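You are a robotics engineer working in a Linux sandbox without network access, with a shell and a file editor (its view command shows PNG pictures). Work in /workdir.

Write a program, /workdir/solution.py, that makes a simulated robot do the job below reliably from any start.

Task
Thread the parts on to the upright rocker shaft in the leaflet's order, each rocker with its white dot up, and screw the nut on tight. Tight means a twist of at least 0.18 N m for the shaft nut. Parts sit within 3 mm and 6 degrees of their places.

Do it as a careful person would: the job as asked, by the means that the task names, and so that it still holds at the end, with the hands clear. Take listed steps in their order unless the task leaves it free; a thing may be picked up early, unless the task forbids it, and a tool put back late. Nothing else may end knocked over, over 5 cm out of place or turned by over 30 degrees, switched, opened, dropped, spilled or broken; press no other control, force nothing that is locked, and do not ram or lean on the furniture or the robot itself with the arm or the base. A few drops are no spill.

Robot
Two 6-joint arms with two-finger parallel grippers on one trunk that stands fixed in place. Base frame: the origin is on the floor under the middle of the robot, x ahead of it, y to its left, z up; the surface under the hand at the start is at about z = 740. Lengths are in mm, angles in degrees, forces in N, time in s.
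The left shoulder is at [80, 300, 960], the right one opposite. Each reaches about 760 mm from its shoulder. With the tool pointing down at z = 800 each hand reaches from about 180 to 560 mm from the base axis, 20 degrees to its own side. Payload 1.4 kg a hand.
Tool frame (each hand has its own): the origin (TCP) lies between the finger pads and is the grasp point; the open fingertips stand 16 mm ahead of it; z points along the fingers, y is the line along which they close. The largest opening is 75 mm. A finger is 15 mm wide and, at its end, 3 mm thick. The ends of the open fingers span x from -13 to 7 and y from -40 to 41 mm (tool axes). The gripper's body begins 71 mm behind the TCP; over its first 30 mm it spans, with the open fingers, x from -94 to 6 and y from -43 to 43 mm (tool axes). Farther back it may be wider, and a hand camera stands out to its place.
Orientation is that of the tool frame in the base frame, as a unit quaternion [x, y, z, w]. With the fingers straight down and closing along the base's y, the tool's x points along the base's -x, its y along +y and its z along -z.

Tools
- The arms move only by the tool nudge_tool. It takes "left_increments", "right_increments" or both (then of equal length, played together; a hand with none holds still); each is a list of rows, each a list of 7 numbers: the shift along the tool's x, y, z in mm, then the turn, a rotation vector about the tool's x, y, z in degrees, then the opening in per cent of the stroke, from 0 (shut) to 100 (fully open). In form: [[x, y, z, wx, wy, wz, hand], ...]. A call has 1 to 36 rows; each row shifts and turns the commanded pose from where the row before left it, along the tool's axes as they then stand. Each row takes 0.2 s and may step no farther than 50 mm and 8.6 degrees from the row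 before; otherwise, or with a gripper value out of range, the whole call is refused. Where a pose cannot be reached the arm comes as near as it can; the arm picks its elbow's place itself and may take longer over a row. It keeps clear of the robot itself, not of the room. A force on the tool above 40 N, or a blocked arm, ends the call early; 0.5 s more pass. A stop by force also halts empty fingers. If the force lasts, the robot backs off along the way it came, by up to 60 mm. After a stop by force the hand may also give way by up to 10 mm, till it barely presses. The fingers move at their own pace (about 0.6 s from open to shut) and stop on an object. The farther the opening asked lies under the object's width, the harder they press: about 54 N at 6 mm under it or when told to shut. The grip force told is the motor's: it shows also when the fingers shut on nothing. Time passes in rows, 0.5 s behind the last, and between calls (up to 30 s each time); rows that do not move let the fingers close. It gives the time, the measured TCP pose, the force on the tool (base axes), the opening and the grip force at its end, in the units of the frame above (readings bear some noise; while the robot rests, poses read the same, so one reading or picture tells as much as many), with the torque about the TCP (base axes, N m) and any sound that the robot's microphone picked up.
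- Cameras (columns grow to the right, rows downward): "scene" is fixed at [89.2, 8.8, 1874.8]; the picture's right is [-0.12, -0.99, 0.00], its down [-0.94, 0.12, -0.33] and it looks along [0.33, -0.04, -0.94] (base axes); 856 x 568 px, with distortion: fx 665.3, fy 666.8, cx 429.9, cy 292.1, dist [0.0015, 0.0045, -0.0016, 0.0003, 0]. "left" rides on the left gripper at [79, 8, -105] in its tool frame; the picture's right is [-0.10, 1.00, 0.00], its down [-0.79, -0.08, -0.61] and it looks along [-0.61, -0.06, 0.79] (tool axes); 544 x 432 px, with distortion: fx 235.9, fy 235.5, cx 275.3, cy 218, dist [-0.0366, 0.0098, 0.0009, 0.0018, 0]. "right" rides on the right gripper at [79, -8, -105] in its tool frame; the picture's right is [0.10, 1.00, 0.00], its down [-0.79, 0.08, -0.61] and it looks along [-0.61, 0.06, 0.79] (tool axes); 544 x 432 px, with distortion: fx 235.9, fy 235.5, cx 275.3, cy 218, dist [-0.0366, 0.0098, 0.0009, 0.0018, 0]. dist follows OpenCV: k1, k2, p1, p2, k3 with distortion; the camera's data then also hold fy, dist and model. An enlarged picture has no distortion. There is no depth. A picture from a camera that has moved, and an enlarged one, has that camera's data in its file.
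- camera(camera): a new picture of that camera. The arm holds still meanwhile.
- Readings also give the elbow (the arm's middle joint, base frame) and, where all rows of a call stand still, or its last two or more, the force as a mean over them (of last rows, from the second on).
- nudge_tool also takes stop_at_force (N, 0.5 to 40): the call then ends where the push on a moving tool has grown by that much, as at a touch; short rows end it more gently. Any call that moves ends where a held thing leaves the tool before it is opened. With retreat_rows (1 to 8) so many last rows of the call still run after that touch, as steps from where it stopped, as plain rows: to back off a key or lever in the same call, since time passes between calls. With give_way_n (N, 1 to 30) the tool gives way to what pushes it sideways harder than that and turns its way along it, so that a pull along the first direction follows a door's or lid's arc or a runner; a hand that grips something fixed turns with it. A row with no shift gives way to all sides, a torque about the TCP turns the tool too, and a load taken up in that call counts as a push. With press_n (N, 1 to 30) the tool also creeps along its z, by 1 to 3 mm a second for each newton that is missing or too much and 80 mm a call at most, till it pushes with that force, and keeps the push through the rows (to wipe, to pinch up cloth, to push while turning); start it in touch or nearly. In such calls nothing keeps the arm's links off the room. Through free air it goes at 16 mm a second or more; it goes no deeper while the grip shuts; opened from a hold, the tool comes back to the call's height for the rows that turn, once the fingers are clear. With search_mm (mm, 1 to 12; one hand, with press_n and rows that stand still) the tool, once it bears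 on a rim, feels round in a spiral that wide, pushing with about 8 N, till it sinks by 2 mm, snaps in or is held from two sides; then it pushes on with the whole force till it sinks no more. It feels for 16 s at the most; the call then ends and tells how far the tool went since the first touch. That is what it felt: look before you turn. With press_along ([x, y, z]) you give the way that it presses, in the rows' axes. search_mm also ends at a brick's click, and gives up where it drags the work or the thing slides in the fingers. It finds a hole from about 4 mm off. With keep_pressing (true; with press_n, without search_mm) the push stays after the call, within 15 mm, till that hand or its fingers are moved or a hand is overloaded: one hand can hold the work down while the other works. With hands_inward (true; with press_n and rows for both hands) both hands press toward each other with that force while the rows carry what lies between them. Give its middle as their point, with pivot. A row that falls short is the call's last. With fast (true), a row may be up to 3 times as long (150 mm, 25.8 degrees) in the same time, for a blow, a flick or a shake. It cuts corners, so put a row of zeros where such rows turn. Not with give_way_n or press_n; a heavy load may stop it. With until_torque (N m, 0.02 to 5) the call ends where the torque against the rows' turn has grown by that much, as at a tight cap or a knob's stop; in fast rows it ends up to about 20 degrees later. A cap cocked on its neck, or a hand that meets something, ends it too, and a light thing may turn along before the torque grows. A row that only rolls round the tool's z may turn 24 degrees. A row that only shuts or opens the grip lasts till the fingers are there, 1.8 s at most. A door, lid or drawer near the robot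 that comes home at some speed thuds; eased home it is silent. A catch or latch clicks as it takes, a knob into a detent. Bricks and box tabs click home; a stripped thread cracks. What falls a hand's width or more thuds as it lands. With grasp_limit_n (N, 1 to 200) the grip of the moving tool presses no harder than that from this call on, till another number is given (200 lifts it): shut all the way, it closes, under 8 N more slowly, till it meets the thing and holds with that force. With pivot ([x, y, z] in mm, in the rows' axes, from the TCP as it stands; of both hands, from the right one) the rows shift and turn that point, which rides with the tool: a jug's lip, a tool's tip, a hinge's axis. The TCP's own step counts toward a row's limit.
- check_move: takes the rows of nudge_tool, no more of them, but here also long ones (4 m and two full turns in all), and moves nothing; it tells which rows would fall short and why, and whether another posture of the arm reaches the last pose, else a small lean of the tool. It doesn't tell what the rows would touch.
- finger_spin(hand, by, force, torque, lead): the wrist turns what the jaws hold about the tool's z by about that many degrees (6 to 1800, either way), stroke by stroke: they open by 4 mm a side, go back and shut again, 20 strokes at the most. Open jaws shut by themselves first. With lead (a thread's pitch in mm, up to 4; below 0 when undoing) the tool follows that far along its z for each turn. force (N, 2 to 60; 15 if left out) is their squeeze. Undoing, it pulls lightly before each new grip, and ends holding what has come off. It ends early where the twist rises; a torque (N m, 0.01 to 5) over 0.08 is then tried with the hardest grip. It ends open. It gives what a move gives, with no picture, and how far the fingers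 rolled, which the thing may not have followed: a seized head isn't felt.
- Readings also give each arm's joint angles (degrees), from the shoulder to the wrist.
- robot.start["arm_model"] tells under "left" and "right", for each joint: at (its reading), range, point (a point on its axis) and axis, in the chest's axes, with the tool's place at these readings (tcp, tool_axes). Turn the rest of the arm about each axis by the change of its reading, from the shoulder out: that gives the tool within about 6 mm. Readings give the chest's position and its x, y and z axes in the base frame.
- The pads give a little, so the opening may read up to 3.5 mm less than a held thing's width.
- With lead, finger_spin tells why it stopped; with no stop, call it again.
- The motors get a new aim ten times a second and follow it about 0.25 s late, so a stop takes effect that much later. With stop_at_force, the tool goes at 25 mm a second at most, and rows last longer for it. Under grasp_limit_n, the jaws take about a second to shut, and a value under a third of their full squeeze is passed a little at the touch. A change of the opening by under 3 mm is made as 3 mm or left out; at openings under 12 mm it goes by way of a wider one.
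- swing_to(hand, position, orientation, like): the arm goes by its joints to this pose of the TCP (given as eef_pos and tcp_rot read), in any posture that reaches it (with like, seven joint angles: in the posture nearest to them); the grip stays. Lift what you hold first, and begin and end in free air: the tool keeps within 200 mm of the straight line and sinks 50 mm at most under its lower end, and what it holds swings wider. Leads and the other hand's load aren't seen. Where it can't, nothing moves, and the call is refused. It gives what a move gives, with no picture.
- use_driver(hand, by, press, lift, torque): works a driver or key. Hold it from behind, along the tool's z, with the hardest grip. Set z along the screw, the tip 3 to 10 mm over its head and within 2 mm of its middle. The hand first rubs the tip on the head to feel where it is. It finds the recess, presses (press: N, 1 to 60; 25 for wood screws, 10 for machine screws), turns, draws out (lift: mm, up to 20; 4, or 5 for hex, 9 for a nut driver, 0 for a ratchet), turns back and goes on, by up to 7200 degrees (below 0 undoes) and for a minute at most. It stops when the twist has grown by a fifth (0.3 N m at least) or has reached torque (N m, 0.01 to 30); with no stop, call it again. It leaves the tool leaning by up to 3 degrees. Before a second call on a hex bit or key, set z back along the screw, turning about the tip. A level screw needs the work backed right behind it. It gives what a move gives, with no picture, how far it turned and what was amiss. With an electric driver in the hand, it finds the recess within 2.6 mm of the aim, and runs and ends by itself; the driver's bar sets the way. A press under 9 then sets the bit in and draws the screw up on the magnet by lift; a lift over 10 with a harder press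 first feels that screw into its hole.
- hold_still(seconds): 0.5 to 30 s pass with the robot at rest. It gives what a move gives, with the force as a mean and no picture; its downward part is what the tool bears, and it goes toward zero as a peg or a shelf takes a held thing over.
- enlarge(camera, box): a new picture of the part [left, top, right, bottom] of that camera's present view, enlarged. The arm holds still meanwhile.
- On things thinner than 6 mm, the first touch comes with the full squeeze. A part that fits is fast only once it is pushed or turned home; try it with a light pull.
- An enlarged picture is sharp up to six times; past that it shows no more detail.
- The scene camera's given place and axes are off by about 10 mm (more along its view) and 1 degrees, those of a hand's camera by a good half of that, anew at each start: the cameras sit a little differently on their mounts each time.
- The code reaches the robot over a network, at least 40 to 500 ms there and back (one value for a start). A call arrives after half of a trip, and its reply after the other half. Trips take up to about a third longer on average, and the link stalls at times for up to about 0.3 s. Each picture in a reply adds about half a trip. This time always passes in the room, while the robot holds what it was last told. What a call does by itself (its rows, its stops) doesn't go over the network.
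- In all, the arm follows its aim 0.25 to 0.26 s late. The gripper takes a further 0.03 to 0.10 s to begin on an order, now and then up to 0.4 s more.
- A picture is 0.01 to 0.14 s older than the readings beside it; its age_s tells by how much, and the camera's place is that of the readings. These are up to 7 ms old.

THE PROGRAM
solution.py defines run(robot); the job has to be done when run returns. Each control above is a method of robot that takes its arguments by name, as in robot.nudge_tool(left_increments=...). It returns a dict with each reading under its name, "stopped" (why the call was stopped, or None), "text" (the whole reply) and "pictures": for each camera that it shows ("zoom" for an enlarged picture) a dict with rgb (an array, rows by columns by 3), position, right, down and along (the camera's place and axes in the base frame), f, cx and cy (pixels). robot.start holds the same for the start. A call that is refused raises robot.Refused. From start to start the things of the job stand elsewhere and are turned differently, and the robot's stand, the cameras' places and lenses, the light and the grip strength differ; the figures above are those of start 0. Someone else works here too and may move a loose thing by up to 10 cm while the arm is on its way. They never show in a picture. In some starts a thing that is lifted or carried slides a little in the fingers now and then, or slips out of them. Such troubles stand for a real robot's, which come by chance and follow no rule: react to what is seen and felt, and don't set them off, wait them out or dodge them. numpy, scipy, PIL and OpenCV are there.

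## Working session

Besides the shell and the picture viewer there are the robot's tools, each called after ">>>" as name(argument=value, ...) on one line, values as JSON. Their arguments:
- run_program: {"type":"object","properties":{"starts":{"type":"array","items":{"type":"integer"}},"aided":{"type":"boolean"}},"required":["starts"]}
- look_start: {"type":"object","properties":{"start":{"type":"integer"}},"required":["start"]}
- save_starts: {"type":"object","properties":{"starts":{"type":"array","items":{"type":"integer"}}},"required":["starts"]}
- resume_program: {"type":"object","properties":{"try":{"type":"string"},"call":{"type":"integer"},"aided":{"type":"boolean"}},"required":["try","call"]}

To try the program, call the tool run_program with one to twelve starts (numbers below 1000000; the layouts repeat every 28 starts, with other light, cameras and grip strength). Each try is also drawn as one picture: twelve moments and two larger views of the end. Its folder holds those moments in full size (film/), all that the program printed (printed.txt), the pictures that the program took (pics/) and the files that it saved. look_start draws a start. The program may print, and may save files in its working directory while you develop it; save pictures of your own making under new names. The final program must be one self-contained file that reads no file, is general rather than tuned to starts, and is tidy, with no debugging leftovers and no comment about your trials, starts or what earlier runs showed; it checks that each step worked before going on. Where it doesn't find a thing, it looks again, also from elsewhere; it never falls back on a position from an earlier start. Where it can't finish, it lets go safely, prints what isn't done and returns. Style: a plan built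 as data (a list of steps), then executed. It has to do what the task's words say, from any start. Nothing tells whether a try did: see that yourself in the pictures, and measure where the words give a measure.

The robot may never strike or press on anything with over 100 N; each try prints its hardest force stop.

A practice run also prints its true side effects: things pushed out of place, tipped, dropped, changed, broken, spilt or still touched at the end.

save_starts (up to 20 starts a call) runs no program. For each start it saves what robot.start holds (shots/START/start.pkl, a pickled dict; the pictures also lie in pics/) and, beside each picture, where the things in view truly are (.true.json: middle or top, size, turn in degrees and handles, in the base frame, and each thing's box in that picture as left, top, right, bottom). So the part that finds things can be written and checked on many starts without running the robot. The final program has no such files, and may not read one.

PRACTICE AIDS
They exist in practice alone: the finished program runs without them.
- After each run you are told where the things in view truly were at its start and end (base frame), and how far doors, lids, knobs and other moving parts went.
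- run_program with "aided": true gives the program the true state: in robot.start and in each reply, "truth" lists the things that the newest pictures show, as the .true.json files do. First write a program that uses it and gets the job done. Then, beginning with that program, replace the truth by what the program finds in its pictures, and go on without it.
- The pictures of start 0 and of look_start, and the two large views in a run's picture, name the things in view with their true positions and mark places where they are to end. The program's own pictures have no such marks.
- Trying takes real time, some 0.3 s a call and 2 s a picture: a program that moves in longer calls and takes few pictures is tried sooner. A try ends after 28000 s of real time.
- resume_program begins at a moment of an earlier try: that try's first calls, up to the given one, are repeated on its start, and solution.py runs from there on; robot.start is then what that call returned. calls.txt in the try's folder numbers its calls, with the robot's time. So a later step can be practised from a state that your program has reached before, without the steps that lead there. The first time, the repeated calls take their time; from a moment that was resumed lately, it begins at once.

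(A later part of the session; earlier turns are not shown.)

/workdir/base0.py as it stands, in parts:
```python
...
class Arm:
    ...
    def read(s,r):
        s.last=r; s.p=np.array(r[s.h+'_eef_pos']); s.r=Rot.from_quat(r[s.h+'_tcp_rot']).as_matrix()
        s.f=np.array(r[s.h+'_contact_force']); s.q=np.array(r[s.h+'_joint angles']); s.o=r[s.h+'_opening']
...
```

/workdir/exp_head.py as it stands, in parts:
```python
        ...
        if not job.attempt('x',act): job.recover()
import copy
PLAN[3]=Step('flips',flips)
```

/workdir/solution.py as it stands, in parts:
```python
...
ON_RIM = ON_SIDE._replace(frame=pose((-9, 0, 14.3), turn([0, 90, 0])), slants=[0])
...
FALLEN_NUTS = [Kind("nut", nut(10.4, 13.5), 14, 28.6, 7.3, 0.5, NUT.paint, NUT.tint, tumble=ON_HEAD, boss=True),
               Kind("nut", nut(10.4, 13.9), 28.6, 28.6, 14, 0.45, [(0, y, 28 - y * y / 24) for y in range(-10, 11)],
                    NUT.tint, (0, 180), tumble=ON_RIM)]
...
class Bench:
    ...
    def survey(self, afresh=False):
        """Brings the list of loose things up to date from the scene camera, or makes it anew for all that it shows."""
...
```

```bash
cd /workdir && sed -n 1,290p src/k_job.py
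```

```text
# ---------------------------------------------------------------- the job

PLATE_VIEWS = [(0, 170, 170, 10), (-40, 150, 230, 25), (40, 150, 230, 25), (0, 110, 245, 35)]
FULL, GUIDING, LIGHT, SLACK = 200, 15, 6, 2     # grips, N
LOOKOUTS = [(230, 5, 50, 0, 13, 0), (230, -40, 50, 0, 13, 0), (360, -35, 70, 0, 26, 0)]     # polar, of the left hand
PITCH, MOST_TURNS = 1.5, 9
SNUG, TIGHT = 0.15, 0.27      # N m, as read: the joints add about 0.05
WRINGS = (64, 54, 44, 59, 49, 39)     # degrees; all unlike, as the twist dips where the fingers slip over a knurl


def steps_between(start, end, pitch):
    return np.linspace(start, end, int(np.max(np.abs(np.subtract(end, start)) / pitch)) + 2)[1:]


class Job:
    def __init__(self, robot):
        self.arms = [Arm(robot, name) for name in SIDES]
        self.robot, self.bench = robot, Bench(robot, self.arms)
        self.tried = []     # the holds that have been tried for the part that is due
        self.origin = None     # where the part in the hand lay on the bench
        self.evictions, self.regrips, self.twist = 0, 0, 0.0

    # -- getting ready

    def clear_view(self):
        for arm in self.arms:
            distance, bearing = to_polar(arm.side, arm.pose)[:2]
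            arm.glide([(distance, bearing, 50, 0, 35, 0), folded(bearing), folded(arm.parking[1]), arm.parking])

    def park(self, arm):
        if not arm.is_parked:
            arm.travel(from_polar(arm.side, arm.parking)[0], self.bench.room())

    def look_around(self, notice):
        """Holds each hand's camera high over the bench, for what the scene camera does not show."""
        for arm in self.arms:
            arm.open_to(75)
            lookouts = np.multiply(LOOKOUTS, [1, arm.side, 1, 1, 1, 1])
            arm.glide([folded(arm.parking[1])])
            for lookout in lookouts:
                arm.glide([lookout])
                notice(arm)
            arm.glide([lookouts[1], folded(arm.parking[1]), arm.parking])

    def find_shaft(self):
        bench = self.bench
        if not bench.find_plate([Chart(bench.overview())]):
            charts = []
            self.look_around(lambda arm: charts.append(Chart(arm.overview())))
            if not bench.find_plate(charts):
                raise Trouble("the plate with the shaft is not to be seen")
        bench.earlier = bench.look_at_shaft()
        bench.survey()

    def calibrate_arms(self):
        for arm in self.arms:
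            self.calibrate(arm)
            self.park(arm)

    def calibrate(self, arm):
        """Looks at the plate and its shaft from several sides to learn how far the arm's readings are off."""
        plate, room = self.bench.plate, self.bench.room()
        corners = carry(plate, np.vstack([SLAB, ROD]))
        sightings = 0
        for slant, distance, height, lean in PLATE_VIEWS:
            heading = to_polar(arm.side, plate)[1] + slant
            places = [plate[:3, 3] + turn(UP * heading) @ [-distance - more, 0, height] for more in range(0, 200, 20)]
            views = hand_pose(places, heading, lean)
            views = views[ease(arm, views[:, None], room, 75) > 6]
            if len(views) and arm.route(views[0], room, 22) is not None:
                arm.travel(views[0], room)
                if sightings < 2:
                    arm.calibrate_camera()
                sightings += arm.find(arm.view(corners, EXACT), FIXTURE, plate, EXACT, 0.45, (), 60) is not None
        if not sightings:
            raise Trouble(f"the {arm.name} hand's camera does not find the plate")

    def find_parts(self):
        """Where parts are missing, looks for them with the hands' cameras."""
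        bench = self.bench
        if len(bench.parts + bench.threaded) <= len(ORDER):
            self.search_bench()

    def search_bench(self):
        bench = self.bench
        bench.strangers = []

        def notice(arm):
            chart = bench.chart(arm.overview())
            bench.note_lumps(chart, arm.close_up, chart.eye)

        self.look_around(notice)

    def make_room(self):
        """Gets parts that lie hard by the shaft into the open before the stack stands in the way."""
        while self.evictions < 6:
            self.evictions += 1
            self.bench.survey()
            choice = eviction(self.bench, self.arms)
            if choice is None:
                break
            getattr(self, choice.how)(choice)

    # -- on the bench

    @staticmethod
    def see_on_bench(arm, part, doubt):
        """The pose of a loose part as it seems to an empty hand, made level about the point where it is taken."""
        kind, picture = part.kind, arm.view(part.corners, doubt)
        frame = arm.find(picture, kind.solids, part.frame, doubt, 0.42)
        if frame is None:
            fit = propped_up(picture, kind, part.frame)
            if fit is None:
                raise Trouble(f"the {kind.name} is not where it lay")
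            frame = fit.frame
        place = carry(frame, kind.grip_height * UP) - kind.grip_height * UP
        return level(place, yaw_of(frame if kind.sides else part.frame))

    def come_down(self, choice, height, opening):
        """Brings the fingertips on to the axis of a loose part, looking at it twice on the way."""
        part, (arm, slant, lean, _) = choice.part, choice.hold
        kind, room = part.kind, self.bench.room_without(part)
        arm.open_to(WIDE, grasp_limit_n=FULL)
        arm.travel(hand_on(part.frame, height + HOVER, slant, lean), self.bench.room())
        self.bench.parts.remove(part)
        for above, doubt in ((16, spread(6, 6, 0.5, 0.3, 0.3, 3)), (0, spread(1, 1, 0.5, 0.3, 0.3, 1))):
            part.frame = self.see_on_bench(arm, part, doubt)
            if bench_ease([choice.hold], part.frame, height, opening, room)[0] < -4:
                raise Trouble(f"the {kind.name} lies otherwise than it did")
            if arm.opening > opening + 5:
                arm.open_to(opening)
            arm.move([hand_on(part.frame, height + above, slant, lean)], 10.0)
        arm.settle(hand_on(part.frame, height, slant, lean), (2.0, 2.0, 1.5))

    def pick(self, choice):
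        arm = choice.hold.arm
        self.come_down(choice, choice.part.kind.grip_height, WIDE)
        self.take_hold(arm, choice.part, FULL)
        self.origin = choice.part.frame
        arm.move([moved(arm.pose, HOVER * UP)], 12.0)
        self.check_load(arm)

    @staticmethod
    def take_hold(arm, part, force):
        kind, held = part.kind, inverse(arm.pose) @ part.frame
        held[1, 3] = -held[1, 2] * kind.grip_height
        arm.open_to(0, grasp_limit_n=force)
        if not kind.width - 5 < arm.opening < kind.width + 3:
            raise Trouble(f"the fingers have not got the {kind.name} by its hub")
        arm.load = Part(kind, held)

    @staticmethod
    def check_load(arm):
        if arm.opening < arm.load.kind.width - 8:
            raise Trouble(f"the {arm.load.kind.name} has left the fingers")

    def see_load(self, arm, also=(), screens=()):
        """Measures how the part sits in the hand; gives the picture, which takes in some more points."""
        self.check_load(arm)
        kind, heading = arm.load.kind, yaw_of(arm.pose) + 180
        picture = arm.picture(np.vstack([carry(arm.pose, arm.load.corners), *also]), 10)
        expected = arm.load_pose
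        expected = moved(expected, -arm.pose[:3, 1] * carry(arm.load.frame, kind.grip_height * UP)[1])
        screens = arm.hand_solids() + list(screens)

        def fitted(slip):
            doubt = turned_spread(heading, 2 * slip, 0.3, 2 * slip, 1, 5 * slip, 5 * slip)
            return locate(picture, kind.solids, expected, doubt, screens, 40 * slip)

        fit = fitted(1)
        if fit.quality < 0.5:
            fit = max(fit, fitted(3), key=lambda either: either.quality)
        if fit.quality < 0.3:
            raise Trouble(f"the {kind.name} is not to be made out in the hand")
        arm.load.frame = inverse(arm.pose) @ fit.frame
        return picture

    @staticmethod
    def bearing_at(arm, frame):
        """The pose of the hand that has its load in this pose."""
        return frame @ inverse(arm.load.frame)

    def lay_down(self, arm, place):
        arm.travel(self.bearing_at(arm, moved(place, HOVER * UP)), self.bench.room())
        self.see_load(arm)
        arm.move([self.bearing_at(arm, moved(place, 6 * UP))], 12.0)
        arm.move([self.bearing_at(arm, moved(place, -1 * UP))], 3.0, free=False)
        self.let_go(arm, WIDE)
        arm.move([moved(arm.pose, HOVER * UP)], 12.0)

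    def let_go(self, arm, opening):
        arm.load = self.origin = None
        arm.open_to(opening)

    def lay(self, choice):
        self.pick(choice)
        self.lay_down(choice.hold.arm, choice.goal)
        self.park(choice.hold.arm)

    def push(self, choice):
        """Slides a part with the shut fingers in its bore, along a way that is given in the part's frame."""
        part, (arm, slant, lean, _) = choice.part, choice.hold
        self.come_down(choice, choice.goal[0][2] + 2, 0)
        arm.move(grip_pose(carry(part.frame, choice.goal), yaw_of(part.frame) + slant, lean), 9.0, free=False)
        arm.move([moved(arm.pose, HOVER * UP)], 10.0)
        self.park(arm)

    def roll(self, choice):
        """Turns a fallen part over: the hand tips it on to an edge, and it rolls over that between slack fingers."""
        self.pick(choice)
        arm, way = choice.hold.arm, rolling_way(choice.part, choice.hold)
        arm.move([moved(way[0], 25 * UP), way[0]], 10.0)
        self.origin = None
        arm.open_to(0, grasp_limit_n=SLACK)
        arm.move(way[1:], 4.0, free=False)
        self.let_go(arm, choice.part.kind.width + 22)
        arm.move([backed_off(arm.pose), moved(backed_off(arm.pose), 25 * UP)], 10.0)
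        self.park(arm)

    def seek(self, kind):
        """The loose parts of this kind; where none shows, it looks again, and then with the hands' cameras."""
        bench = self.bench
        bench.survey()
        if not bench.loose(kind):
            bench.survey(afresh=True)
        if not bench.loose(kind):
            self.search_bench()
        if not bench.loose(kind):
            raise Trouble(f"no {kind.name} is to be seen")
        return bench.loose(kind)

    def fetch(self, kind):
        """Gets a part of this kind into a hand, in a hold that can take it to its seat."""
        for _ in range(8):
            choice = choose(self.bench, self.arms, self.seek(kind), self.tried)
            self.tried.append(choice.hold)
            if choice.how == "take":
                self.pick(choice)
                return choice.hold, choice.goal
            getattr(self, choice.how)(choice)
            self.tried.pop()
        raise Trouble(f"no good hold on a {kind.name} was found")

    # -- on the shaft

    def see_shaft(self, arm, height):
        """Measures the load and, about this height, the shaft; gives the place of the shaft's foot as it seems."""
        bench = self.bench
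        centre = bench.on_shaft(height)
        below = [moved(centre, rise * UP)[:3, 3] for rise in (-45, 0)]
        picture = self.see_load(arm, below, placed(shaft(), bench.plate))
        solids = placed(shaft(bench.seat), bench.plate)
        if height < bench.seat + 40:
            solids += bench.stack[-1].solids if bench.stack else placed(plate(), bench.plate)
        solids = [(solid, inverse(centre) @ frame) for solid, frame in solids]
        screens = arm.hand_solids() + Part(arm.load.kind, arm.load_pose).solids
        frame = arm.find(picture, solids, centre, EXACT, 0.2, screens, 8)
        if frame is None:
            raise Trouble("the shaft is not to be made out")
        return frame[:3, 3] - height * UP

    def aim_at_tip(self, arm, heading):
        """Brings the load just over the tip; gives its pose there, taken down to the shaft's foot."""
        for height in (10, 4):
            foot = level(self.see_shaft(arm, TIP), self.yaw_for(arm, heading))
            target = self.bearing_at(arm, moved(foot, (TIP + height) * UP))
            if arm.freedom(target[None])[0] < -4:
                raise Trouble(f"the {arm.load.kind.name} has turned in the fingers")
            arm.move([target], 6.0)
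        arm.settle(target, (1.5, 1.5, 6))
        return foot

    def mount(self, arm, heading, height, slack):
        """Sets the load on the shaft at a height under the tip, and aims anew whenever it catches."""
        over_tip = level(self.bench.on_shaft(OVER_TIP)[:3, 3], self.yaw_for(arm, heading))
        arm.travel(self.bearing_at(arm, over_tip), self.bench.room())
        for _ in range(4):
            foot = self.aim_at_tip(arm, heading)
            if self.sink(arm, foot, height, 2.5, slack):
                return foot
            arm.move([self.bearing_at(arm, moved(foot, OVER_TIP * UP))], 6.0)
        raise Trouble(f"the {arm.load.kind.name} does not go on to the shaft")

    @staticmethod
    def yaw_for(arm, heading):
        """The yaw that the load has when it is level and the hand has this heading."""
        return heading + 90 - np.degrees(np.arctan2(arm.load.frame[1, 1], arm.load.frame[1, 0]))
```

```bash
cd /workdir && sed -n 290,533p src/k_job.py
```

```text
    def sink(self, arm, foot, height, step, slack):
        """Takes the load down the shaft to a height; tells whether it has got there."""
        target = self.bearing_at(arm, moved(foot, height * UP))
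        start = arm.pose[2, 3] - target[2, 3]
        arm.move([moved(target, rise * UP) for rise in steps_between(start, 0, step)], step + 3, free=False)
        if arm.miss(target)[2] < -slack:
            arm.move([moved(target, 0.8 * max(arm.miss(target)[2], -10) * UP)], step + 3, free=False)
        self.check_load(arm)
        return arm.miss(target)[2] >= -slack

    def jiggle(self, arm, foot):
        """Works the load round in a small circle, under a light push, so that it finds the middle of the shaft."""
        under = self.bearing_at(arm, moved(foot, (arm.load_pose[2, 3] - TABLE - 8) * UP))
        arm.move([under] + [moved(under, aside) for aside in ring_points(6, 0, 3)[0]] + [under], 8.0, free=False)

    def lower(self, arm, foot, height, step, slack):
        """Sinks the load to a height; where it jams, it is jiggled, or eased up and centred on the shaft anew."""
        for _ in range(3):
            if self.sink(arm, foot, height, step, slack):
                return
            self.jiggle(arm, foot)
            if self.sink(arm, foot, height, step, slack):
                return
            arm.move([moved(arm.pose, 4 * UP)], 4.0, free=False)
            foot = level(self.see_shaft(arm, arm.load_pose[2, 3] - TABLE), yaw_of(foot))
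        raise Trouble(f"the {arm.load.kind.name} does not go down the shaft")

    def lean_back(self, arm, frame, lean):
        """Lets the load, which the shaft keeps level, turn between the fingers while the hand leans further."""
        start = self.bearing_at(arm, frame)
        centre = frame[:3, 3] + arm.load.kind.grip_height * UP
        angles = steps_between(0, to_polar(arm.side, start)[4] - lean, 3.0)
        poses = [swung(start, centre, start[:3, 1] * angle) for angle in angles]
        arm.open_to(0, grasp_limit_n=LIGHT)
        arm.move(poses, 7.0, free=False)
        arm.load.frame = inverse(poses[-1]) @ frame
        arm.open_to(0, grasp_limit_n=GUIDING)

    def swing(self, arm, frame, angle):
        arm.move([self.bearing_at(arm, moved(frame, spin=UP * part)) for part in steps_between(0, angle, 5.0)],
                 12.0, free=False)

    def leave_seat(self, arm):
        self.let_go(arm, arm.load.kind.width + 14)
        arm.move(way_out(arm.pose), 10.0)
        self.park(arm)

    def thread(self, kind):
        bench = self.bench
        (arm, _, lean, _), course = self.fetch(kind)
        foot = self.mount(arm, course.first, TIP - 9, 5.0)
        middle = max(LEAN_HEIGHT, bench.seat + 3)
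        for height in sorted({max(SHOULDER - 14, middle), middle}, reverse=True):
            self.lower(arm, foot, height, 4.0, 6.0)
        if course.lean != lean:
            self.lean_back(arm, moved(foot, middle * UP), course.lean)
        if kind.sides:
            self.swing(arm, moved(foot, middle * UP), wrap(bench.seat_yaw - yaw_of(foot)))
            foot = level(foot[:3, 3], bench.seat_yaw)
            for above, step in ((16, 10.0), (5, 4.0)):
                self.lower(arm, foot, min(middle, bench.seat + course.drop + above), step, 8.0)
                foot = level(self.see_shaft(arm, bench.seat), bench.seat_yaw)
        self.lower(arm, foot, bench.seat + course.drop + 0.5, 4.0, 6.0)
        bench.newest = bench.seated(kind, bench.seat_yaw)
        self.leave_seat(arm)

    def is_threaded(self, kind):
        bench = self.bench
        bench.newest = bench.find_on_shaft(kind) or bench.newest
        if bench.newest:
            self.tried, self.regrips = [], 0
        return bench.newest is not None

    def see_on_shaft(self, arm, part):
        """The pose of a part on the shaft, as it seems to an empty hand; after a poor fit it looks higher and lower."""
        screens = placed(shaft(), self.bench.plate)
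        for play, least in ((1.5, 0.5), (5, 0.35)):
            doubt = spread(0.3, 0.3, play, 1, 1, 1)
            frame = arm.find(arm.view(part.corners, doubt), part.kind.solids, part.frame, doubt, least, screens)
            if frame is not None:
                return level(frame[:3, 3], yaw_of(part.frame))
        raise Trouble(f"the {part.kind.name} is not to be made out on the shaft")

    def amiss(self):
        """Whether the newest part is too far from its place; a little more passes once it has been put right."""
        bench, part, slack = self.bench, self.bench.newest, 0.5 * self.regrips
        askew = abs(wrap(yaw_of(part.frame) - bench.seat_yaw)) if part.kind.sides else 0
        return askew > min(2.5, 5.5 - bench.lead) + slack or part.frame[2, 3] - TABLE - bench.seat > 3.5 + slack

    def put_right(self, kind):
        """Takes the newest part by its hub once more, if need be, to turn it to its place and push it home."""
        if not self.amiss():
            return
        bench, part = self.bench, self.bench.newest
        self.regrips += 1
        bench.survey()
        hold, angle = best_regrip(bench, self.arms, part, self.tried)
        arm, slant, lean, _ = hold
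        self.tried.append(hold)
        arm.open_to(kind.width + 18, grasp_limit_n=FULL)
        arm.travel(backed_off(hand_on(part.frame, kind.grip_height, slant, lean)), bench.room())
        frame = self.see_on_shaft(arm, part)
        grip = hand_on(frame, kind.grip_height, slant, lean)
        arm.move([way_out(grip)[0], grip], 8.0)
        arm.settle(grip)
        self.take_hold(arm, Part(kind, frame), GUIDING)
        self.swing(arm, moved(frame, 2 * UP), angle)
        foot = moved(frame, (TABLE - part.frame[2, 3]) * UP, angle * UP)
        self.lower(arm, foot, bench.seat, 4.0, 6.0)
        self.leave_seat(arm)
        self.tried = []

    def is_in_place(self, kind):
        bench = self.bench
        if self.regrips:
            bench.newest = bench.find_on_shaft(kind) or bench.newest
        if self.amiss():
            return False
        bench.stack_newest()
        return True

    # -- the nut

    def start_nut(self, kind):
        """Sets the nut on the tip and turns it into the thread."""
        (arm, *_), course = self.fetch(kind)
        foot = self.mount(arm, course.first, THREAD_START, 4.0)
        self.swing(arm, moved(foot, (THREAD_START - 1.5) * UP), -FIRST_TURN)
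        self.leave_seat(arm)

    def tighten(self, kind):
        """Runs the nut down stroke by stroke until it is snug, and then turns it on until the twist is there.

        The last strokes are few and brisk, since the stack creeps round for as long as the nut drags on it.
        """
        bench, nut = self.bench, self.bench.newest
        hold, first, span = best_strokes(bench, self.arms, self.tried)
        arm, _, lean, _ = hold
        self.tried.append(hold)

        def around(angles, press=0.0):
            return grip_pose(nut.frame[:3, 3] + (kind.grip_height - press) * UP, first - angles, lean)

        def stroke(angle, pace, **options):
            arm.settle(around(0))
            self.take_hold(arm, nut, FULL)
            twist = arm.wring(around(steps_between(0, angle, pace), 1.0), **options)
            self.let_go(arm, WIDE)
            angle = wrap(first + 180 - yaw_of(arm.pose))
            nut.frame[2, 3] = max(nut.frame[2, 3] - PITCH * angle / 360, TABLE + bench.seat - 2)
            arm.move(around(steps_between(angle, 0, 8.0)), 17.0)
            return twist

        arm.open_to(WIDE, grasp_limit_n=FULL)
        arm.travel(backed_off(around(0)), bench.room())
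        nut.frame = self.see_on_shaft(arm, nut)
        arm.move([around(0)], 8.0)
        for number in range(int(MOST_TURNS * 360 / span)):
            if number % 4 == 0:
                nut.frame = self.see_on_shaft(arm, nut)
            if stroke(span, 8.0, until_torque=SNUG) >= SNUG:
                break
        for angle in np.multiply(WRINGS, min(span / max(WRINGS), 1)):
            self.twist = stroke(angle, 16.5, fast=True)
            if self.twist >= TIGHT:
                break
        arm.move([backed_off(arm.pose)], 10.0)
        self.park(arm)

    def is_tight(self, kind):
        bench = self.bench
        bench.newest = bench.find_on_shaft(kind) or bench.newest
        return self.twist >= TIGHT and bench.newest.frame[2, 3] < TABLE + bench.seat + 3

    # -- when a step fails

    def withdraw(self, arm):
        """Lets go of what a hand holds, back where it lay unless it is well down the shaft, and parks the hand."""
        bench = self.bench
        held = arm.load is not None and arm.opening > arm.load.kind.width - 8
        at_shaft = arm.pose[2, 3] > TABLE + SEAT and bench.away(arm.pose) < 30
        height = arm.load_pose[2, 3] - TABLE if held else 0
        if held and self.origin is not None and (not at_shaft or height > max(bench.seat + 11, SHOULDER - 20)):
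            arm.move([moved(arm.pose, (max(OVER_TIP - height, 5) if at_shaft else 20) * UP)], 6.0)
            self.lay_down(arm, self.origin)
        else:
            self.let_go(arm, max(WIDE, arm.opening + 10) if arm.opening > 6 else 0)
            if at_shaft:
                arm.move(way_out(arm.pose), 10.0)
            elif arm.pose[2, 3] < TABLE + HOVER:
                arm.move([moved(arm.pose, HOVER * UP)], 10.0)
        self.park(arm)

    def recover(self):
        """Gets the hands out of the way and looks at the bench anew, for things may have moved."""
        if self.bench.top is None:
            return
        for arm in self.arms:
            for _ in range(3):
                if arm.is_parked or self.attempt("withdraw", self.withdraw, arm):
                    break
        self.bench.survey(afresh=True)

    def attempt(self, name, act, *things):
        """Tells whether an act went through, and says why not."""
        try:
            act(*things)
            return True
        except (Trouble, ValueError, self.robot.Refused) as trouble:
            print(f"{name}: {trouble}")
            return False


Step = namedtuple("Step", "name act check things", defaults=(None, ()))
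PLAN = [Step("clear the scene camera's view", Job.clear_view),
        Step("find the shaft", Job.find_shaft),
        Step("calibrate the arms", Job.calibrate_arms),
        Step("find the parts", Job.find_parts),
        Step("make room round the shaft", Job.make_room),
        *(step for kind in ORDER for step in (
            Step(f"thread on a {kind.name}", Job.thread, Job.is_threaded, [kind]),
            Step(f"set the {kind.name} in its place", Job.put_right, Job.is_in_place, [kind]))),
        Step("start the nut on its thread", Job.start_nut, Job.is_threaded, [NUT]),
        Step("screw the nut on tight", Job.tighten, Job.is_tight, [NUT])]
TRIES = 12


def carry_out(job, step):
    for _ in range(TRIES):
        went_through = job.attempt(step.name, step.act, job, *step.things)
        if not went_through:
            job.recover()
        if step.check(job, *step.things) if step.check else went_through:
            return True
    return False


def run(robot):
    job = Job(robot)
    for number, step in enumerate(PLAN):
        if not carry_out(job, step):
            print("Not done:", ", ".join(step.name for step in PLAN[number:]))
            return
```

```bash
cd /workdir && python3 - <<'E'
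s=open('exp_head.py').read()
s=s.replace("import copy\nPLAN[3]","    FALLEN_NUTS[1].tumble=ON_RIM; b.parts=[p for p in b.parts if p.kind.name!='nut']; b.survey()\nimport copy\nPLAN[3]")
open('exp_head.py','w').write(s)
E
tail -8 exp_head.py; ./build.sh dbg; cat exp_head.py >> solution.py; python3 -m py_compile solution.py; cat src/j_plan.py
```

```text
        def act():
            c=choose(b,job.arms,[p],[]); log('DO',c.how,'seen as',seen)
            if tilt<20: k=copy.copy(p.kind); k.solids=NUT.solids; p.kind=k
            getattr(job,c.how)(c)
        if not job.attempt('x',act): job.recover()
    FALLEN_NUTS[1].tumble=ON_RIM; b.parts=[p for p in b.parts if p.kind.name!='nut']; b.survey()
import copy
PLAN[3]=Step('flips',flips)


# ---------------------------------------------------------------- choosing holds

HOVER, BACK_OFF, WIDE, SPARE = 55.0, 55.0, 48.0, 15.0
OVER_TIP = TIP + 25
LEAN_HEIGHT = TIP - 55      # a part can go down so far before the hand has to lean clear of the shaft
LOW_LEAN, FIRST_TURN = 60, 50
Hold = namedtuple("Hold", "arm slant lean askew")
Course = namedtuple("Course", "merit first last lean drop")
Choice = namedtuple("Choice", "merit how part hold goal")


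def ease(arm, poses, room, opening):
    """For each row of poses the reach and the room that there is to spare; under zero it cannot be done."""
    spare = np.minimum(arm.freedom(poses.reshape(-1, 4, 4)).reshape(len(poses), -1).min(1), SPARE)
    able = spare > 0
    if able.any():
        gaps = room.clearance(arm.side, poses[able].reshape(-1, 4, 4), opening).reshape(able.sum(), -1).min(1)
        spare[able] = np.minimum(spare[able], 1.5 * gaps - 1.5)
    return spare


def backed_off(poses):
    return poses @ pose((0, 0, -BACK_OFF))


def way_out(frame):
    """The way of an open hand from the shaft: first up, for it trails too low to pass over what juts out."""
    return [moved(frame, 15 * UP), backed_off(frame)]


def holds_of(sides, arms, leans=range(5, 51, 5)):
    slants = [(side + off, abs(off)) for side in sides for off in range(-24, 25, 8)]
    return [Hold(arm, slant, lean, askew) for arm in arms for lean in leans
            for slant, askew in slants or [(slant, 0) for slant in range(0, 360, 15)]]


def freshness(hold, tried):
    """A weight that halves for each like hold that has been tried."""
    return 0.5 ** sum(hold.arm is other.arm and abs(hold.lean - other.lean) <= 5
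                      and abs(wrap(hold.slant - other.slant)) <= 15 for other in tried)


def hand_on(frame, height, slant, lean):
    """The pose of a hand with its fingertips at this height on a part's axis."""
    return grip_pose(frame[:3, 3] + height * UP, yaw_of(frame) + slant, lean)


def rolls(tumble, hold):
    """Whether a part can be rolled over with this hold after a tumble."""
    return tumble is not None and hold.slant in tumble.slants and hold.lean == tumble.lean


def rolling_way(part, hold):
    """The poses of a hand that has tipped a fallen part up and now rolls it over."""
    tumble, heading = part.kind.tumble, yaw_of(part.frame) + hold.slant
    ahead, up, leans = np.transpose(tumble.way)
    points = carry(level(part.frame[:3, 3], heading), np.c_[ahead, 0 * up, up])
    return np.array([swung(grip_pose(point, heading, lean), point, part.frame[:3, 0] * tumble.cant)
                     for point, lean in zip(points, leans)])


def bench_ease(holds, frame, height, opening, room):
    """How well each hold can come down on a part that lies on the bench in this pose."""
    merits = np.zeros(len(holds))
    for arm in {hold.arm for hold in holds}:
        chosen = [number for number, hold in enumerate(holds) if hold.arm is arm]
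        slants, leans, askew = np.array([holds[number][1:] for number in chosen], float).T
        poses = np.repeat(hand_on(frame, height, slants, leans)[:, None], 3, 1)
        poses[..., 2, 3] += [0, 20, HOVER]
        spare = ease(arm, poses, room, opening)
        sideways = wrap(yaw_of(frame) + slants - to_polar(arm.side, frame)[1])
        awkward = ((leans - 30) / 40) ** 2 + (askew / 40) ** 2 + (sideways / 250) ** 2
        merits[chosen] = np.minimum(spare, spare / (1 + awkward))
    return merits


def grip_ease(holds, part, room):
    """How well each hold can take a part from the bench and, where it is meant to, roll it over."""
    merits = bench_ease(holds, part.frame, part.kind.grip_height, WIDE, room)
    for number, hold in enumerate(holds):
        if rolls(part.kind.tumble, hold):
            merits[number] = min(merits[number], ease(hold.arm, rolling_way(part, hold)[None], room, WIDE)[0])
    return merits


def suits_shaft(kind, hold):
    """Whether what juts out of the part stays clear of the fingers when they lean low."""
    return hold.askew <= (8 if kind is PEDESTAL else 16)


def best_course(bench, room, kind, hold):
    """The best headings and lean with which a hold takes a part over the tip and down to its seat."""
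    if not suits_shaft(kind, hold):
        return Course(-1, 0, 0, 0, 0)
    on_top = kind in (COLLAR, NUT)
    arm, seat = hold.arm, max(bench.seat, LEAN_HEIGHT * on_top)
    bearing = to_polar(arm.side, bench.plate)[1]
    if kind.sides:
        last = bearing + wrap(bench.seat_yaw + hold.slant - bearing)
        headings = [(first, last) for first in np.linspace(last, bearing, 4)]
    else:
        headings = [(first, first - FIRST_TURN * (kind is NUT)) for first in bearing + np.arange(-45, 46, 15)]
    leans = [hold.lean] * (seat >= LEAN_HEIGHT) + [LOW_LEAN] * (not on_top)
    ways = [(*pair, lean, drop) for pair in headings for lean in leans for drop in ([0] if bench.stack else [0, 7, 14])]
    middle = max(LEAN_HEIGHT, seat + 3)
    stops = np.array([[(OVER_TIP, first, hold.lean), (middle, first, hold.lean), (middle, first, lean),
                       (middle, last, lean), (seat + drop, last, lean)] for first, last, lean, drop in ways])
    poses = grip_pose(bench.plate[:3, 3] + (stops[..., :1] + kind.grip_height) * UP, stops[..., 1], stops[..., 2])
    merits = ease(arm, np.concatenate([poses, backed_off(poses[:, -1:])], 1), room, kind.width + 14)
    merits /= [1 + abs(first - last) / 400 + drop / 10 + (lean != leans[0]) for first, last, lean, drop in ways]
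    return Course(merits.max(), *ways[merits.argmax()])


def best_regrip(bench, arms, part, tried):
    """The hold on a part on the shaft, and the turn with it, that bring the part nearest to its place."""
    kind, room = part.kind, bench.room_off_shaft()
    wanted = wrap(bench.seat_yaw - yaw_of(part.frame)) if kind.sides else 0
    turns = [wanted] + [share * way for share in (0.75, 0.5, 0.3) for way in (wanted, wanted - 360 * np.sign(wanted))
                        if abs(wanted) > 20]
    heights = np.array([part.frame[2, 3]] * 2 + [TABLE + bench.seat]) + kind.grip_height
    places = np.c_[np.tile(bench.plate[:2, 3], (3, 1)), heights]
    options = [(0.0, None, None)]
    for hold, angle in itertools.product(holds_of(kind.sides, arms, [LOW_LEAN]), turns):
        if suits_shaft(kind, hold):
            poses = grip_pose(places, yaw_of(part.frame) + hold.slant + angle * np.array([0, 0.5, 1]), hold.lean)
            spare = ease(hold.arm, np.vstack([poses, backed_off(poses[::2])])[None], room, kind.width + 18)[0]
            merit = min(spare, 8) / (20 + abs(wrap(wanted - angle)) + hold.askew)
            options.append((merit * freshness(hold, tried), hold, angle))
    _, hold, angle = max(options, key=lambda option: option[0])
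    if hold is None:
        raise Trouble(f"no hand can take the {kind.name} where it sits on the shaft")
    return hold, angle


def best_strokes(bench, arms, tried):
    """The hold, the first heading and the clockwise span with which the nut can be turned farthest."""
    room, options = bench.room_off_shaft(), []
    for arm, lean in itertools.product(arms, range(25, 51, 5)):
        headings = to_polar(arm.side, bench.plate)[1] - np.linspace(-60, 60, 17)
        poses = grip_pose(bench.on_shaft(THREAD_START + NUT.grip_height)[:3, 3], headings, lean)
        spare = ease(arm, np.stack([poses, backed_off(poses)], 1), room, WIDE)
        if (spare > 4).any():
            run, hold = largest(spare > 4), Hold(arm, 0, lean, 0)
            merit = run.sum() + spare[run].min() / 5 - lean / 20 + 4 * freshness(hold, tried)
            options.append((merit, hold, headings[run][0], np.ptp(headings[run])))
    best = max((option for option in options if option[-1] >= 20), key=lambda option: option[0], default=None)
    if best is None:
        raise Trouble("no hand can turn the nut")
    return best[1:]


def best_pick(parts, picks, goals):
    """The merit, the part and the number of the hold that suits both the picking and what follows."""
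    merits = np.minimum(picks, goals)
    merits *= 1 + 0.01 * (picks + goals) * (merits > 0)
    which, number = np.unravel_index(merits.argmax(), merits.shape)
    return merits.max(), parts[which], number


def relays(bench, parts, holds, picks, goals):
    """Choices that lay a part down in a clearing, once or twice, to take it from there with a better hold."""
    kind, room = parts[0].kind, bench.room(bench.parts + bench.finished)
    places = [level(place, yaw) for place in bench.clearings[:14] for yaw in range(0, 360, 30 if kind.sides else 90)]
    eases = np.array([grip_ease(holds, Part(kind, place), room) for place in places])
    for _ in range(2 if places else 0):
        onward = np.minimum(eases, goals).max(1, keepdims=True)
        worth = np.minimum(eases, onward) * (1 + 0.005 * np.maximum(eases + onward, 0))
        goals = worth.max(0)
        merit, part, number = best_pick(parts, picks, goals)
        yield Choice(0.25 * merit, "lay", part, holds[number], places[worth[:, number].argmax()])
        goals = 0.25 * goals


def slides(bench, part, holds):
    """Choices that slide a part, with the fingertips in its bore, to where it is easier to take."""
    kind, room = part.kind, bench.room_without(part)
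    hooks = holds_of((), {hold.arm for hold in holds}, (30, 40, 50))
    at_start = bench_ease(hooks, part.frame, kind.height + 1, 0, room)
    before = max(grip_ease(holds, part, room).max(), 0)
    steadiness = 1 if kind.height < 0.8 * kind.width else 0.05     # a tall part may topple
    for shift in np.vstack([ring_points(length, 0, length / 2)[0] for length in (45, 90)]):
        frames = [moved(part.frame, share * shift) for share in np.linspace(0, 1, 12)]
        gaps = [room.gap(kind.balls_at(frame)) for frame in frames]
        if min(gaps) > min(gaps[0], 4) - 0.3 and room.inland(frames[-1]) > 40 and bench.away(frames[-1]) > 90:
            merits = np.min([at_start] + [bench_ease(hooks, f, kind.height + 1, 0, room) for f in frames[5::6]], 0)
            gain = grip_ease(holds, Part(kind, frames[-1]), room).max() - before
            merit = min(merits.max(), max(gain, 0.1)) * (1 + 0.01 * gain) / (25 + 0.05 * norm(shift))
            way = np.linspace(0 * shift, shift @ part.frame[:3, :3], 12) + (kind.height - 1) * UP
            yield Choice(merit * steadiness, "push", part, hooks[merits.argmax()], way)


def best_courses(bench, kind, holds):
    room = bench.room_off_shaft()
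    keys = [hold if kind.sides else hold._replace(slant=0) for hold in holds]
    courses = {key: best_course(bench, room, kind, key) for key in set(keys)}
    return [courses[key] for key in keys]


def pick_eases(bench, parts, holds):
    return np.array([grip_ease(holds, part, bench.room_without(part)) for part in parts])


def handlings(bench, arms, parts, tried):
    """Choices that take one of some like parts to the shaft or roll it over, or else lay or slide it elsewhere."""
    kind = parts[0].kind
    holds = holds_of(kind.sides, arms)
    if kind.tumble:
        holds += [Hold(arm, slant, kind.tumble.lean, 0) for arm in arms for slant in kind.tumble.slants]
        how, courses = "roll", [Course(SPARE * rolls(kind.tumble, hold), 0, 0, 0, 0) for hold in holds]
    else:
        how, courses = "take", best_courses(bench, kind, holds)
    goals = np.array([course.merit for course in courses])
    picks = pick_eases(bench, parts, holds) * [freshness(hold, tried) for hold in holds]
    merit, part, number = best_pick(parts, picks, goals)
    choices = [Choice(merit, how, part, holds[number], courses[number])]
    if merit < 4:
        choices += relays(bench, parts, holds, picks, goals)
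    if max(choice.merit for choice in choices) < 0.5:
        choices += [choice for part in parts for choice in slides(bench, part, holds)]
    return choices


def choose(bench, arms, parts, tried):
    """What to do next with one of these parts; those that lie the right way up come first."""
    for kind in KINDS:
        like = [part for part in parts if part.kind is kind]
        if like:
            best = max(handlings(bench, arms, like, tried), key=lambda choice: choice.merit)
            if best.merit > 0:
                return best
    raise Trouble(f"no hand can take a {parts[0].kind.name} from where it lies")


def eviction(bench, arms):
    """A choice that gets a part into the open which the stack would later make hard to take, or None."""
    for part in sorted((part for part in bench.parts if not part.kind.tumble), key=lambda part: bench.away(part.frame)):
        holds = holds_of(part.kind.sides, arms)
        far = grip_ease(holds, part, bench.room([], with_shaft=False)).max()
        later = grip_ease(holds, part, bench.room(bench.finished)).max()
        if later < min(6, 0.7 * far) or bench.away(part.frame) < 70:
            picks = pick_eases(bench, [part], holds)
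            goals = np.array([course.merit for course in best_courses(bench, part.kind, holds)])
            choices = [*relays(bench, [part], holds, picks, goals), *slides(bench, part, holds)]
            best = max(choices, key=lambda choice: choice.merit, default=None)
            if best and best.merit > 0:
                return best
    return None
```

>>> run_program(starts=[1003,1017], aided=true)

```text
start 1003: the program ran to its end; ended at 1556 s after 752 calls; force stops 0; side effects: none; picture: runs/083_start1003/film.png
truly, at the start (base frame, mm): inlet rocker middle [606.0, -245.0, 747.0], turned 95.0 degrees; shaft pedestal middle [452.0, -129.0, 749.0], turned -173.0 degrees; exhaust rocker middle [399.0, -235.0, 747.0], turned 30.0 degrees; spacer spring middle [686.0, -309.0, 750.0], turned 41.0 degrees; inlet rocker middle [333.0, -420.0, 747.0], turned 125.0 degrees; shaft pedestal middle [383.0, -583.0, 749.0], turned 11.0 degrees; exhaust rocker middle [240.0, -320.0, 747.0], turned 174.0 degrees; spacer spring middle [439.0, -430.0, 750.0], turned -47.0 degrees; inlet rocker middle [592.0, -360.0, 747.0], turned -115.0 degrees; shaft pedestal middle [410.0, -486.0, 749.0], turned -33.0 degrees; exhaust rocker middle [250.0, -533.0, 747.0], turned 148.0 degrees; end collar middle [271.0, -206.0, 744.0], turned -177.0 degrees; shaft nut middle [291.0, -474.0, 747.0], turned -56.0 degrees; new nozzle middle [145.0, -612.0, 767.0], turned 45.0 degrees; rusty spacer middle [216.0, -682.0, 746.0], turned 45.0 degrees; sooty nozzle middle [166.0, -746.0, 767.0], turned 45.0 degrees
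truly, at the end (base frame, mm): inlet rocker middle [384.0, -331.0, 908.0], turned -137.0 degrees; shaft pedestal middle [379.0, -322.0, 859.0], turned -137.0 degrees; exhaust rocker middle [383.0, -332.0, 940.0], turned -138.0 degrees; spacer spring middle [385.0, -329.0, 892.0], turned 2.0 degrees; inlet rocker middle [384.0, -331.0, 777.0], turned -137.0 degrees; shaft pedestal middle [379.0, -322.0, 924.0], turned -137.0 degrees; exhaust rocker middle [383.0, -332.0, 809.0], turned -136.0 degrees; spacer spring middle [386.0, -329.0, 826.0], turned -98.0 degrees; inlet rocker middle [384.0, -331.0, 843.0], turned -135.0 degrees; shaft pedestal middle [379.0, -323.0, 793.0], turned -134.0 degrees; exhaust rocker middle [383.0, -332.0, 875.0], turned -136.0 degrees; end collar middle [386.0, -329.0, 951.0], turned 37.0 degrees; shaft nut middle [385.0, -329.0, 962.0], turned -64.0 degrees; new spacer middle [81.0, -548.0, 746.0], turned 45.0 degrees; new nozzle middle [145.0, -612.0, 767.0], turned 45.0 degrees; rusty spacer middle [216.0, -682.0, 746.0], turned 45.0 degrees
truly, parts that move: right spares cupboard door turns from 0 (shut) to 105 (open) degrees: 0 at the start, 0 to 0 on the way, 0 at the end
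[752] cpu 304

start 1017: the program ran to its end; ended at 2441 s after 907 calls; force stops 0; side effects: none; picture: runs/083_start1017/film.png
truly, at the start (base frame, mm): inlet rocker middle [436.0, -27.0, 747.0], turned -11.0 degrees; shaft pedestal middle [424.0, 88.0, 749.0], turned 128.0 degrees; exhaust rocker middle [302.0, -415.0, 747.0], turned -175.0 degrees; spacer spring middle [413.0, -231.0, 750.0], turned -126.0 degrees; inlet rocker middle [328.0, 109.0, 747.0], turned -30.0 degrees; shaft pedestal middle [530.0, -5.0, 749.0], turned -129.0 degrees; exhaust rocker middle [625.0, -350.0, 747.0], turned -175.0 degrees; spacer spring middle [275.0, -120.0, 750.0], turned 34.0 degrees; inlet rocker middle [433.0, -298.0, 747.0], turned 54.0 degrees; shaft pedestal middle [531.0, 105.0, 749.0], turned -73.0 degrees; exhaust rocker middle [260.0, -257.0, 747.0], turned -58.0 degrees; end collar middle [336.0, 9.0, 744.0], turned 131.0 degrees; shaft nut middle [498.0, -144.0, 747.0], turned 81.0 degrees; new nozzle middle [435.0, -480.0, 767.0], turned 90.0 degrees; new spacer middle [345.0, -480.0, 746.0], turned 90.0 degrees; rusty spacer middle [535.0, -480.0, 746.0], turned 90.0 degrees
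truly, at the end (base frame, mm): inlet rocker middle [406.0, -112.0, 777.0], turned -90.0 degrees; shaft pedestal middle [396.0, -110.0, 925.0], turned -88.0 degrees; exhaust rocker middle [405.0, -114.0, 941.0], turned -90.0 degrees; spacer spring middle [405.0, -110.0, 826.0], turned -137.0 degrees; inlet rocker middle [406.0, -113.0, 843.0], turned -90.0 degrees; shaft pedestal middle [396.0, -110.0, 793.0], turned -90.0 degrees; exhaust rocker middle [406.0, -114.0, 875.0], turned -90.0 degrees; spacer spring middle [405.0, -110.0, 892.0], turned -33.0 degrees; inlet rocker middle [406.0, -113.0, 909.0], turned -90.0 degrees; shaft pedestal middle [396.0, -110.0, 859.0], turned -91.0 degrees; exhaust rocker middle [406.0, -115.0, 809.0], turned -89.0 degrees; end collar middle [405.0, -110.0, 952.0], turned 62.0 degrees; shaft nut middle [405.0, -110.0, 963.0], turned -135.0 degrees; new spacer middle [345.0, -480.0, 746.0], turned 90.0 degrees; right spares cupboard door middle [479.0, 538.0, 920.0], turned to 0.0 degrees (shut 0.0, open 105.0); new nozzle middle [435.0, -480.0, 767.0], turned 90.0 degrees
truly, parts that move: right spares cupboard door turns from 0 (shut) to 105 (open) degrees: 0 at the start, 0 to 0 on the way, 0 at the end
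[56] x: the nut is not where it lay
[117] x: the left hand was stopped: stopped in row 5 (left hand): the held thing left the tool; the commanded pose is now the measured one
[205] x: the right hand was stopped: row 3 (row 3: the arm would meet the robot's body; short by 4.0 mm and 0.0 degrees)
[229] lost [ 330. -210.  740.] 180
[741] start the nut on its thread: the right hand was stopped: stopped in row 7 (right hand): the held thing left the tool; the commanded pose is now the measured one
[907] cpu 802
```

```bash
cd /workdir && for r in 083_start1003 083_start1017; do echo == $r; ls runs/$r | head; grep -n -i "nut" runs/$r/log.txt | cut -c1-170 | tail -50; done
```

```text
== 083_start1003
calls.txt
d001_find_plate.jpg
d002_straightened.jpg
d003_straightened.jpg
d004_straightened.jpg
d005_propped_up.jpg
d006_propped_up.jpg
d007_propped_up.jpg
d008_propped_up.jpg
d009_propped_up.jpg
25:## lump [ 302. -482.] ('nut', array([ 301., -480.]), 10, 0)
118:## lump [ 302. -482.] ('nut', array([ 301., -480.]), -3, 0)
124:## choice push nut [ 301. -480.] -3 right (300, 30, 0) m0.0 [ 40. -21.  13.] cpu8.4
147:## lump [ 340. -506.] ('nut', array([ 339., -506.]), -2, 0)
151:## choice lay nut [ 339. -506.] -2 right (315, 30, 0) m1.2 (array([452., -64.]), 90) cpu6.6
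182:## lump [458. -70.] ('nut', array([456., -69.]), 3, 0)
188:## choice roll nut [456. -69.] 3 right (105, -30, 0) m0.6 (15.0, 0.0, 0.0, 0.0, 0.0) cpu6.6
226:## lump [458. -70.] ('nut FALLEN16', array([457., -73.]), -72, 0)
232:## choice roll nut [457. -73.] -72 right (180, -18, 0) m6.0 (15.0, 0.0, 0.0, 0.0, 0.0) cpu0.0
263:## lump [456. -80.] ('nut FALLEN15', array([456., -79.]), 2, 0)
271:## lump [456. -80.] ('nut FALLEN15', array([456., -79.]), 2, 0)
1172:## STEP 29 start the nut on its thread at call 585
1174:## choice roll nut [456. -79.] 2 right (105, -30, 0) m1.5 (15.0, 0.0, 0.0, 0.0, 0.0) cpu6.2
1210:## lump [454. -82.] ('nut FALLEN16', array([452., -81.]), 108, 0)
1211:## choice roll nut [452. -81.] 108 right (0, -18, 0) m7.1 (15.0, 0.0, 0.0, 0.0, 0.0) cpu0.0
1243:## lump [454. -84.] ('nut', array([452., -84.]), 0, 0)
1244:## choice take nut [452. -84.] 0 right (30, 30, 0) m17.1 (13.3, 9.1, -40.9, 30.0, 0.0) cpu0.1
1288:## stack nut [ 8.6 -6.8] truth [('inl', 777.0, -137.0, 0), ('sha', 793.0, -134.0, 0), ('exh', 809.0, -134.0, 0), ('spa', 826.0, -96.0, 0), ('inl', 843.0, -132.0, 0),
1289:## STEP 30 screw the nut on tight at call 648
1459:## stack nut [-0.5 -5.3] truth [('inl', 777.0, -137.0, 0), ('sha', 793.0, -134.0, 0), ('exh', 809.0, -136.0, 0), ('spa', 826.0, -98.0, 0), ('inl', 843.0, -135.0, 0),
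== 083_start1017
calls.txt
d001_find_plate.jpg
d002_straightened.jpg
d003_straightened.jpg
d004_straightened.jpg
d005_propped_up.jpg
d006_propped_up.jpg
d007_propped_up.jpg
d008_propped_up.jpg
d009_propped_up.jpg
32:## lump [ 492. -144.] ('nut', array([ 491., -145.]), -1, 0)
123:## lump [ 494. -146.] ('nut', array([ 491., -145.]), -3, 0)
130:## choice lay nut [ 491. -145.] -3 right (60, 30, 0) m1.0 (array([266.,  56.]), 0) cpu5.0
138:## PRINT x: the nut is not where it lay
159:## lump [ 544. -164.] ('nut', array([ 542., -163.]), 4, 0)
203:## lump [ 544. -164.] ('nut', array([ 542., -163.]), 0, 0)
211:## choice lay nut [ 542. -163.] 0 right (0, 30, 0) m1.0 (array([266.,  56.]), 90) cpu4.2
244:## lump [268.  54.] ('nut', array([266.,  54.]), 0, 0)
254:## choice roll nut [266.  54.] 0 left (255, -30, 0) m3.6 (15.0, 0.0, 0.0, 0.0, 0.0) cpu4.4
306:## lump [268.  46.] ('nut', array([265.,  47.]), -2, 0)
339:## lump [268.  46.] ('nut', array([265.,  47.]), -7, 0)
352:## choice roll nut [265.  47.] -7 left (255, -30, 0) m2.5 (15.0, 0.0, 0.0, 0.0, 0.0) cpu4.5
392:## lump [254.  52.] ('nut FALLEN16', array([255.,  54.]), 68, 0)
396:## choice lay nut [255.  54.] 68 left (180, 35, 0) m2.0 (array([ 324., -214.]), 150) cpu3.5
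429:## lump [ 332. -218.] ('nut FALLEN16', array([ 327., -213.]), 151, 0)
433:## choice roll nut [ 327. -213.] 151 right (180, -18, 0) m7.3 (15.0, 0.0, 0.0, 0.0, 0.0) cpu0.0
1455:## STEP 29 start the nut on its thread at call 706
1486:## lump [ 324. -204.] ('nut', array([ 325., -204.]), -4, 0)
1513:## choice take nut [ 325. -204.] -4 right (30, 30, 0) m17.1 (13.3, 44.3, -5.7, 30.0, 0.0) cpu0.1
1528:## PRINT start the nut on its thread: the right hand was stopped: stopped in row 7 (right hand): the held thing left the tool; the commanded pose is now the measured
1553:## stack nut None truth [('inl', 777.0, -90.0, 0), ('sha', 793.0, -90.0, 0), ('exh', 809.0, -88.0, 0), ('spa', 826.0, -135.0, 0), ('inl', 843.0, -88.0, 0), ('sha', 8
1585:## lump [ 326. -214.] ('nut', array([ 326., -212.]), 0, 0)
1612:## choice take nut [ 326. -212.] 0 right (345, 30, 0) m17.1 (13.3, 44.3, -5.7, 30.0, 0.0) cpu0.1
1684:## stack nut [6.  3.3] truth [('inl', 777.0, -90.0, 0), ('sha', 793.0, -90.0, 0), ('exh', 809.0, -88.0, 0), ('spa', 826.0, -135.0, 0), ('inl', 843.0, -88.0, 0), ('sh
1685:## STEP 30 screw the nut on tight at call 810
1842:## stack nut [-3.2 -0.9] truth [('inl', 777.0, -90.0, 0), ('sha', 793.0, -90.0, 0), ('exh', 809.0, -89.0, 0), ('spa', 826.0, -137.0, 0), ('inl', 843.0, -90.0, 0), ('
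```

```bash
cd /workdir && r=083_start1017; grep -n "## Q" runs/$r/log.txt | cut -c1-150; sed -n 1455,1514p runs/$r/log.txt | grep "##" | cut -c1-200 | head -30; grep "stack nut" runs/$r/log.txt | rev | cut -c1-80 | rev; ls runs/$r/*.pkl
```

```text
## STEP 29 start the nut on its thread at call 706
## lump [ 322. -208.] None
## lump [ 522. -478.] None
## lump [ 532. -558.] ('pedestal FALLEN12', array([ 551., -583.]), -146, 0)
## lump [ 336. -482.] None
## lump [ 430. -488.] None
## lump [ 324. -204.] ('nut', array([ 325., -204.]), -4, 0)
## lump [ 336. -482.] None
## lump [ 578. -410.] None
## lump [ 430. -484.] None
## choice take nut [ 325. -204.] -4 right (30, 30, 0) m17.1 (13.3, 44.3, -5.7, 30.0, 0.0) cpu0.1
runs/083_start1017/nut035.pkl
runs/083_start1017/nut063.pkl
runs/083_start1017/nut070.pkl
runs/083_start1017/nut092.pkl
runs/083_start1017/nut095.pkl
runs/083_start1017/nut099.pkl
runs/083_start1017/nut126.pkl
runs/083_start1017/rec.pklbash: rev: command not found
bash: rev: command not found
```

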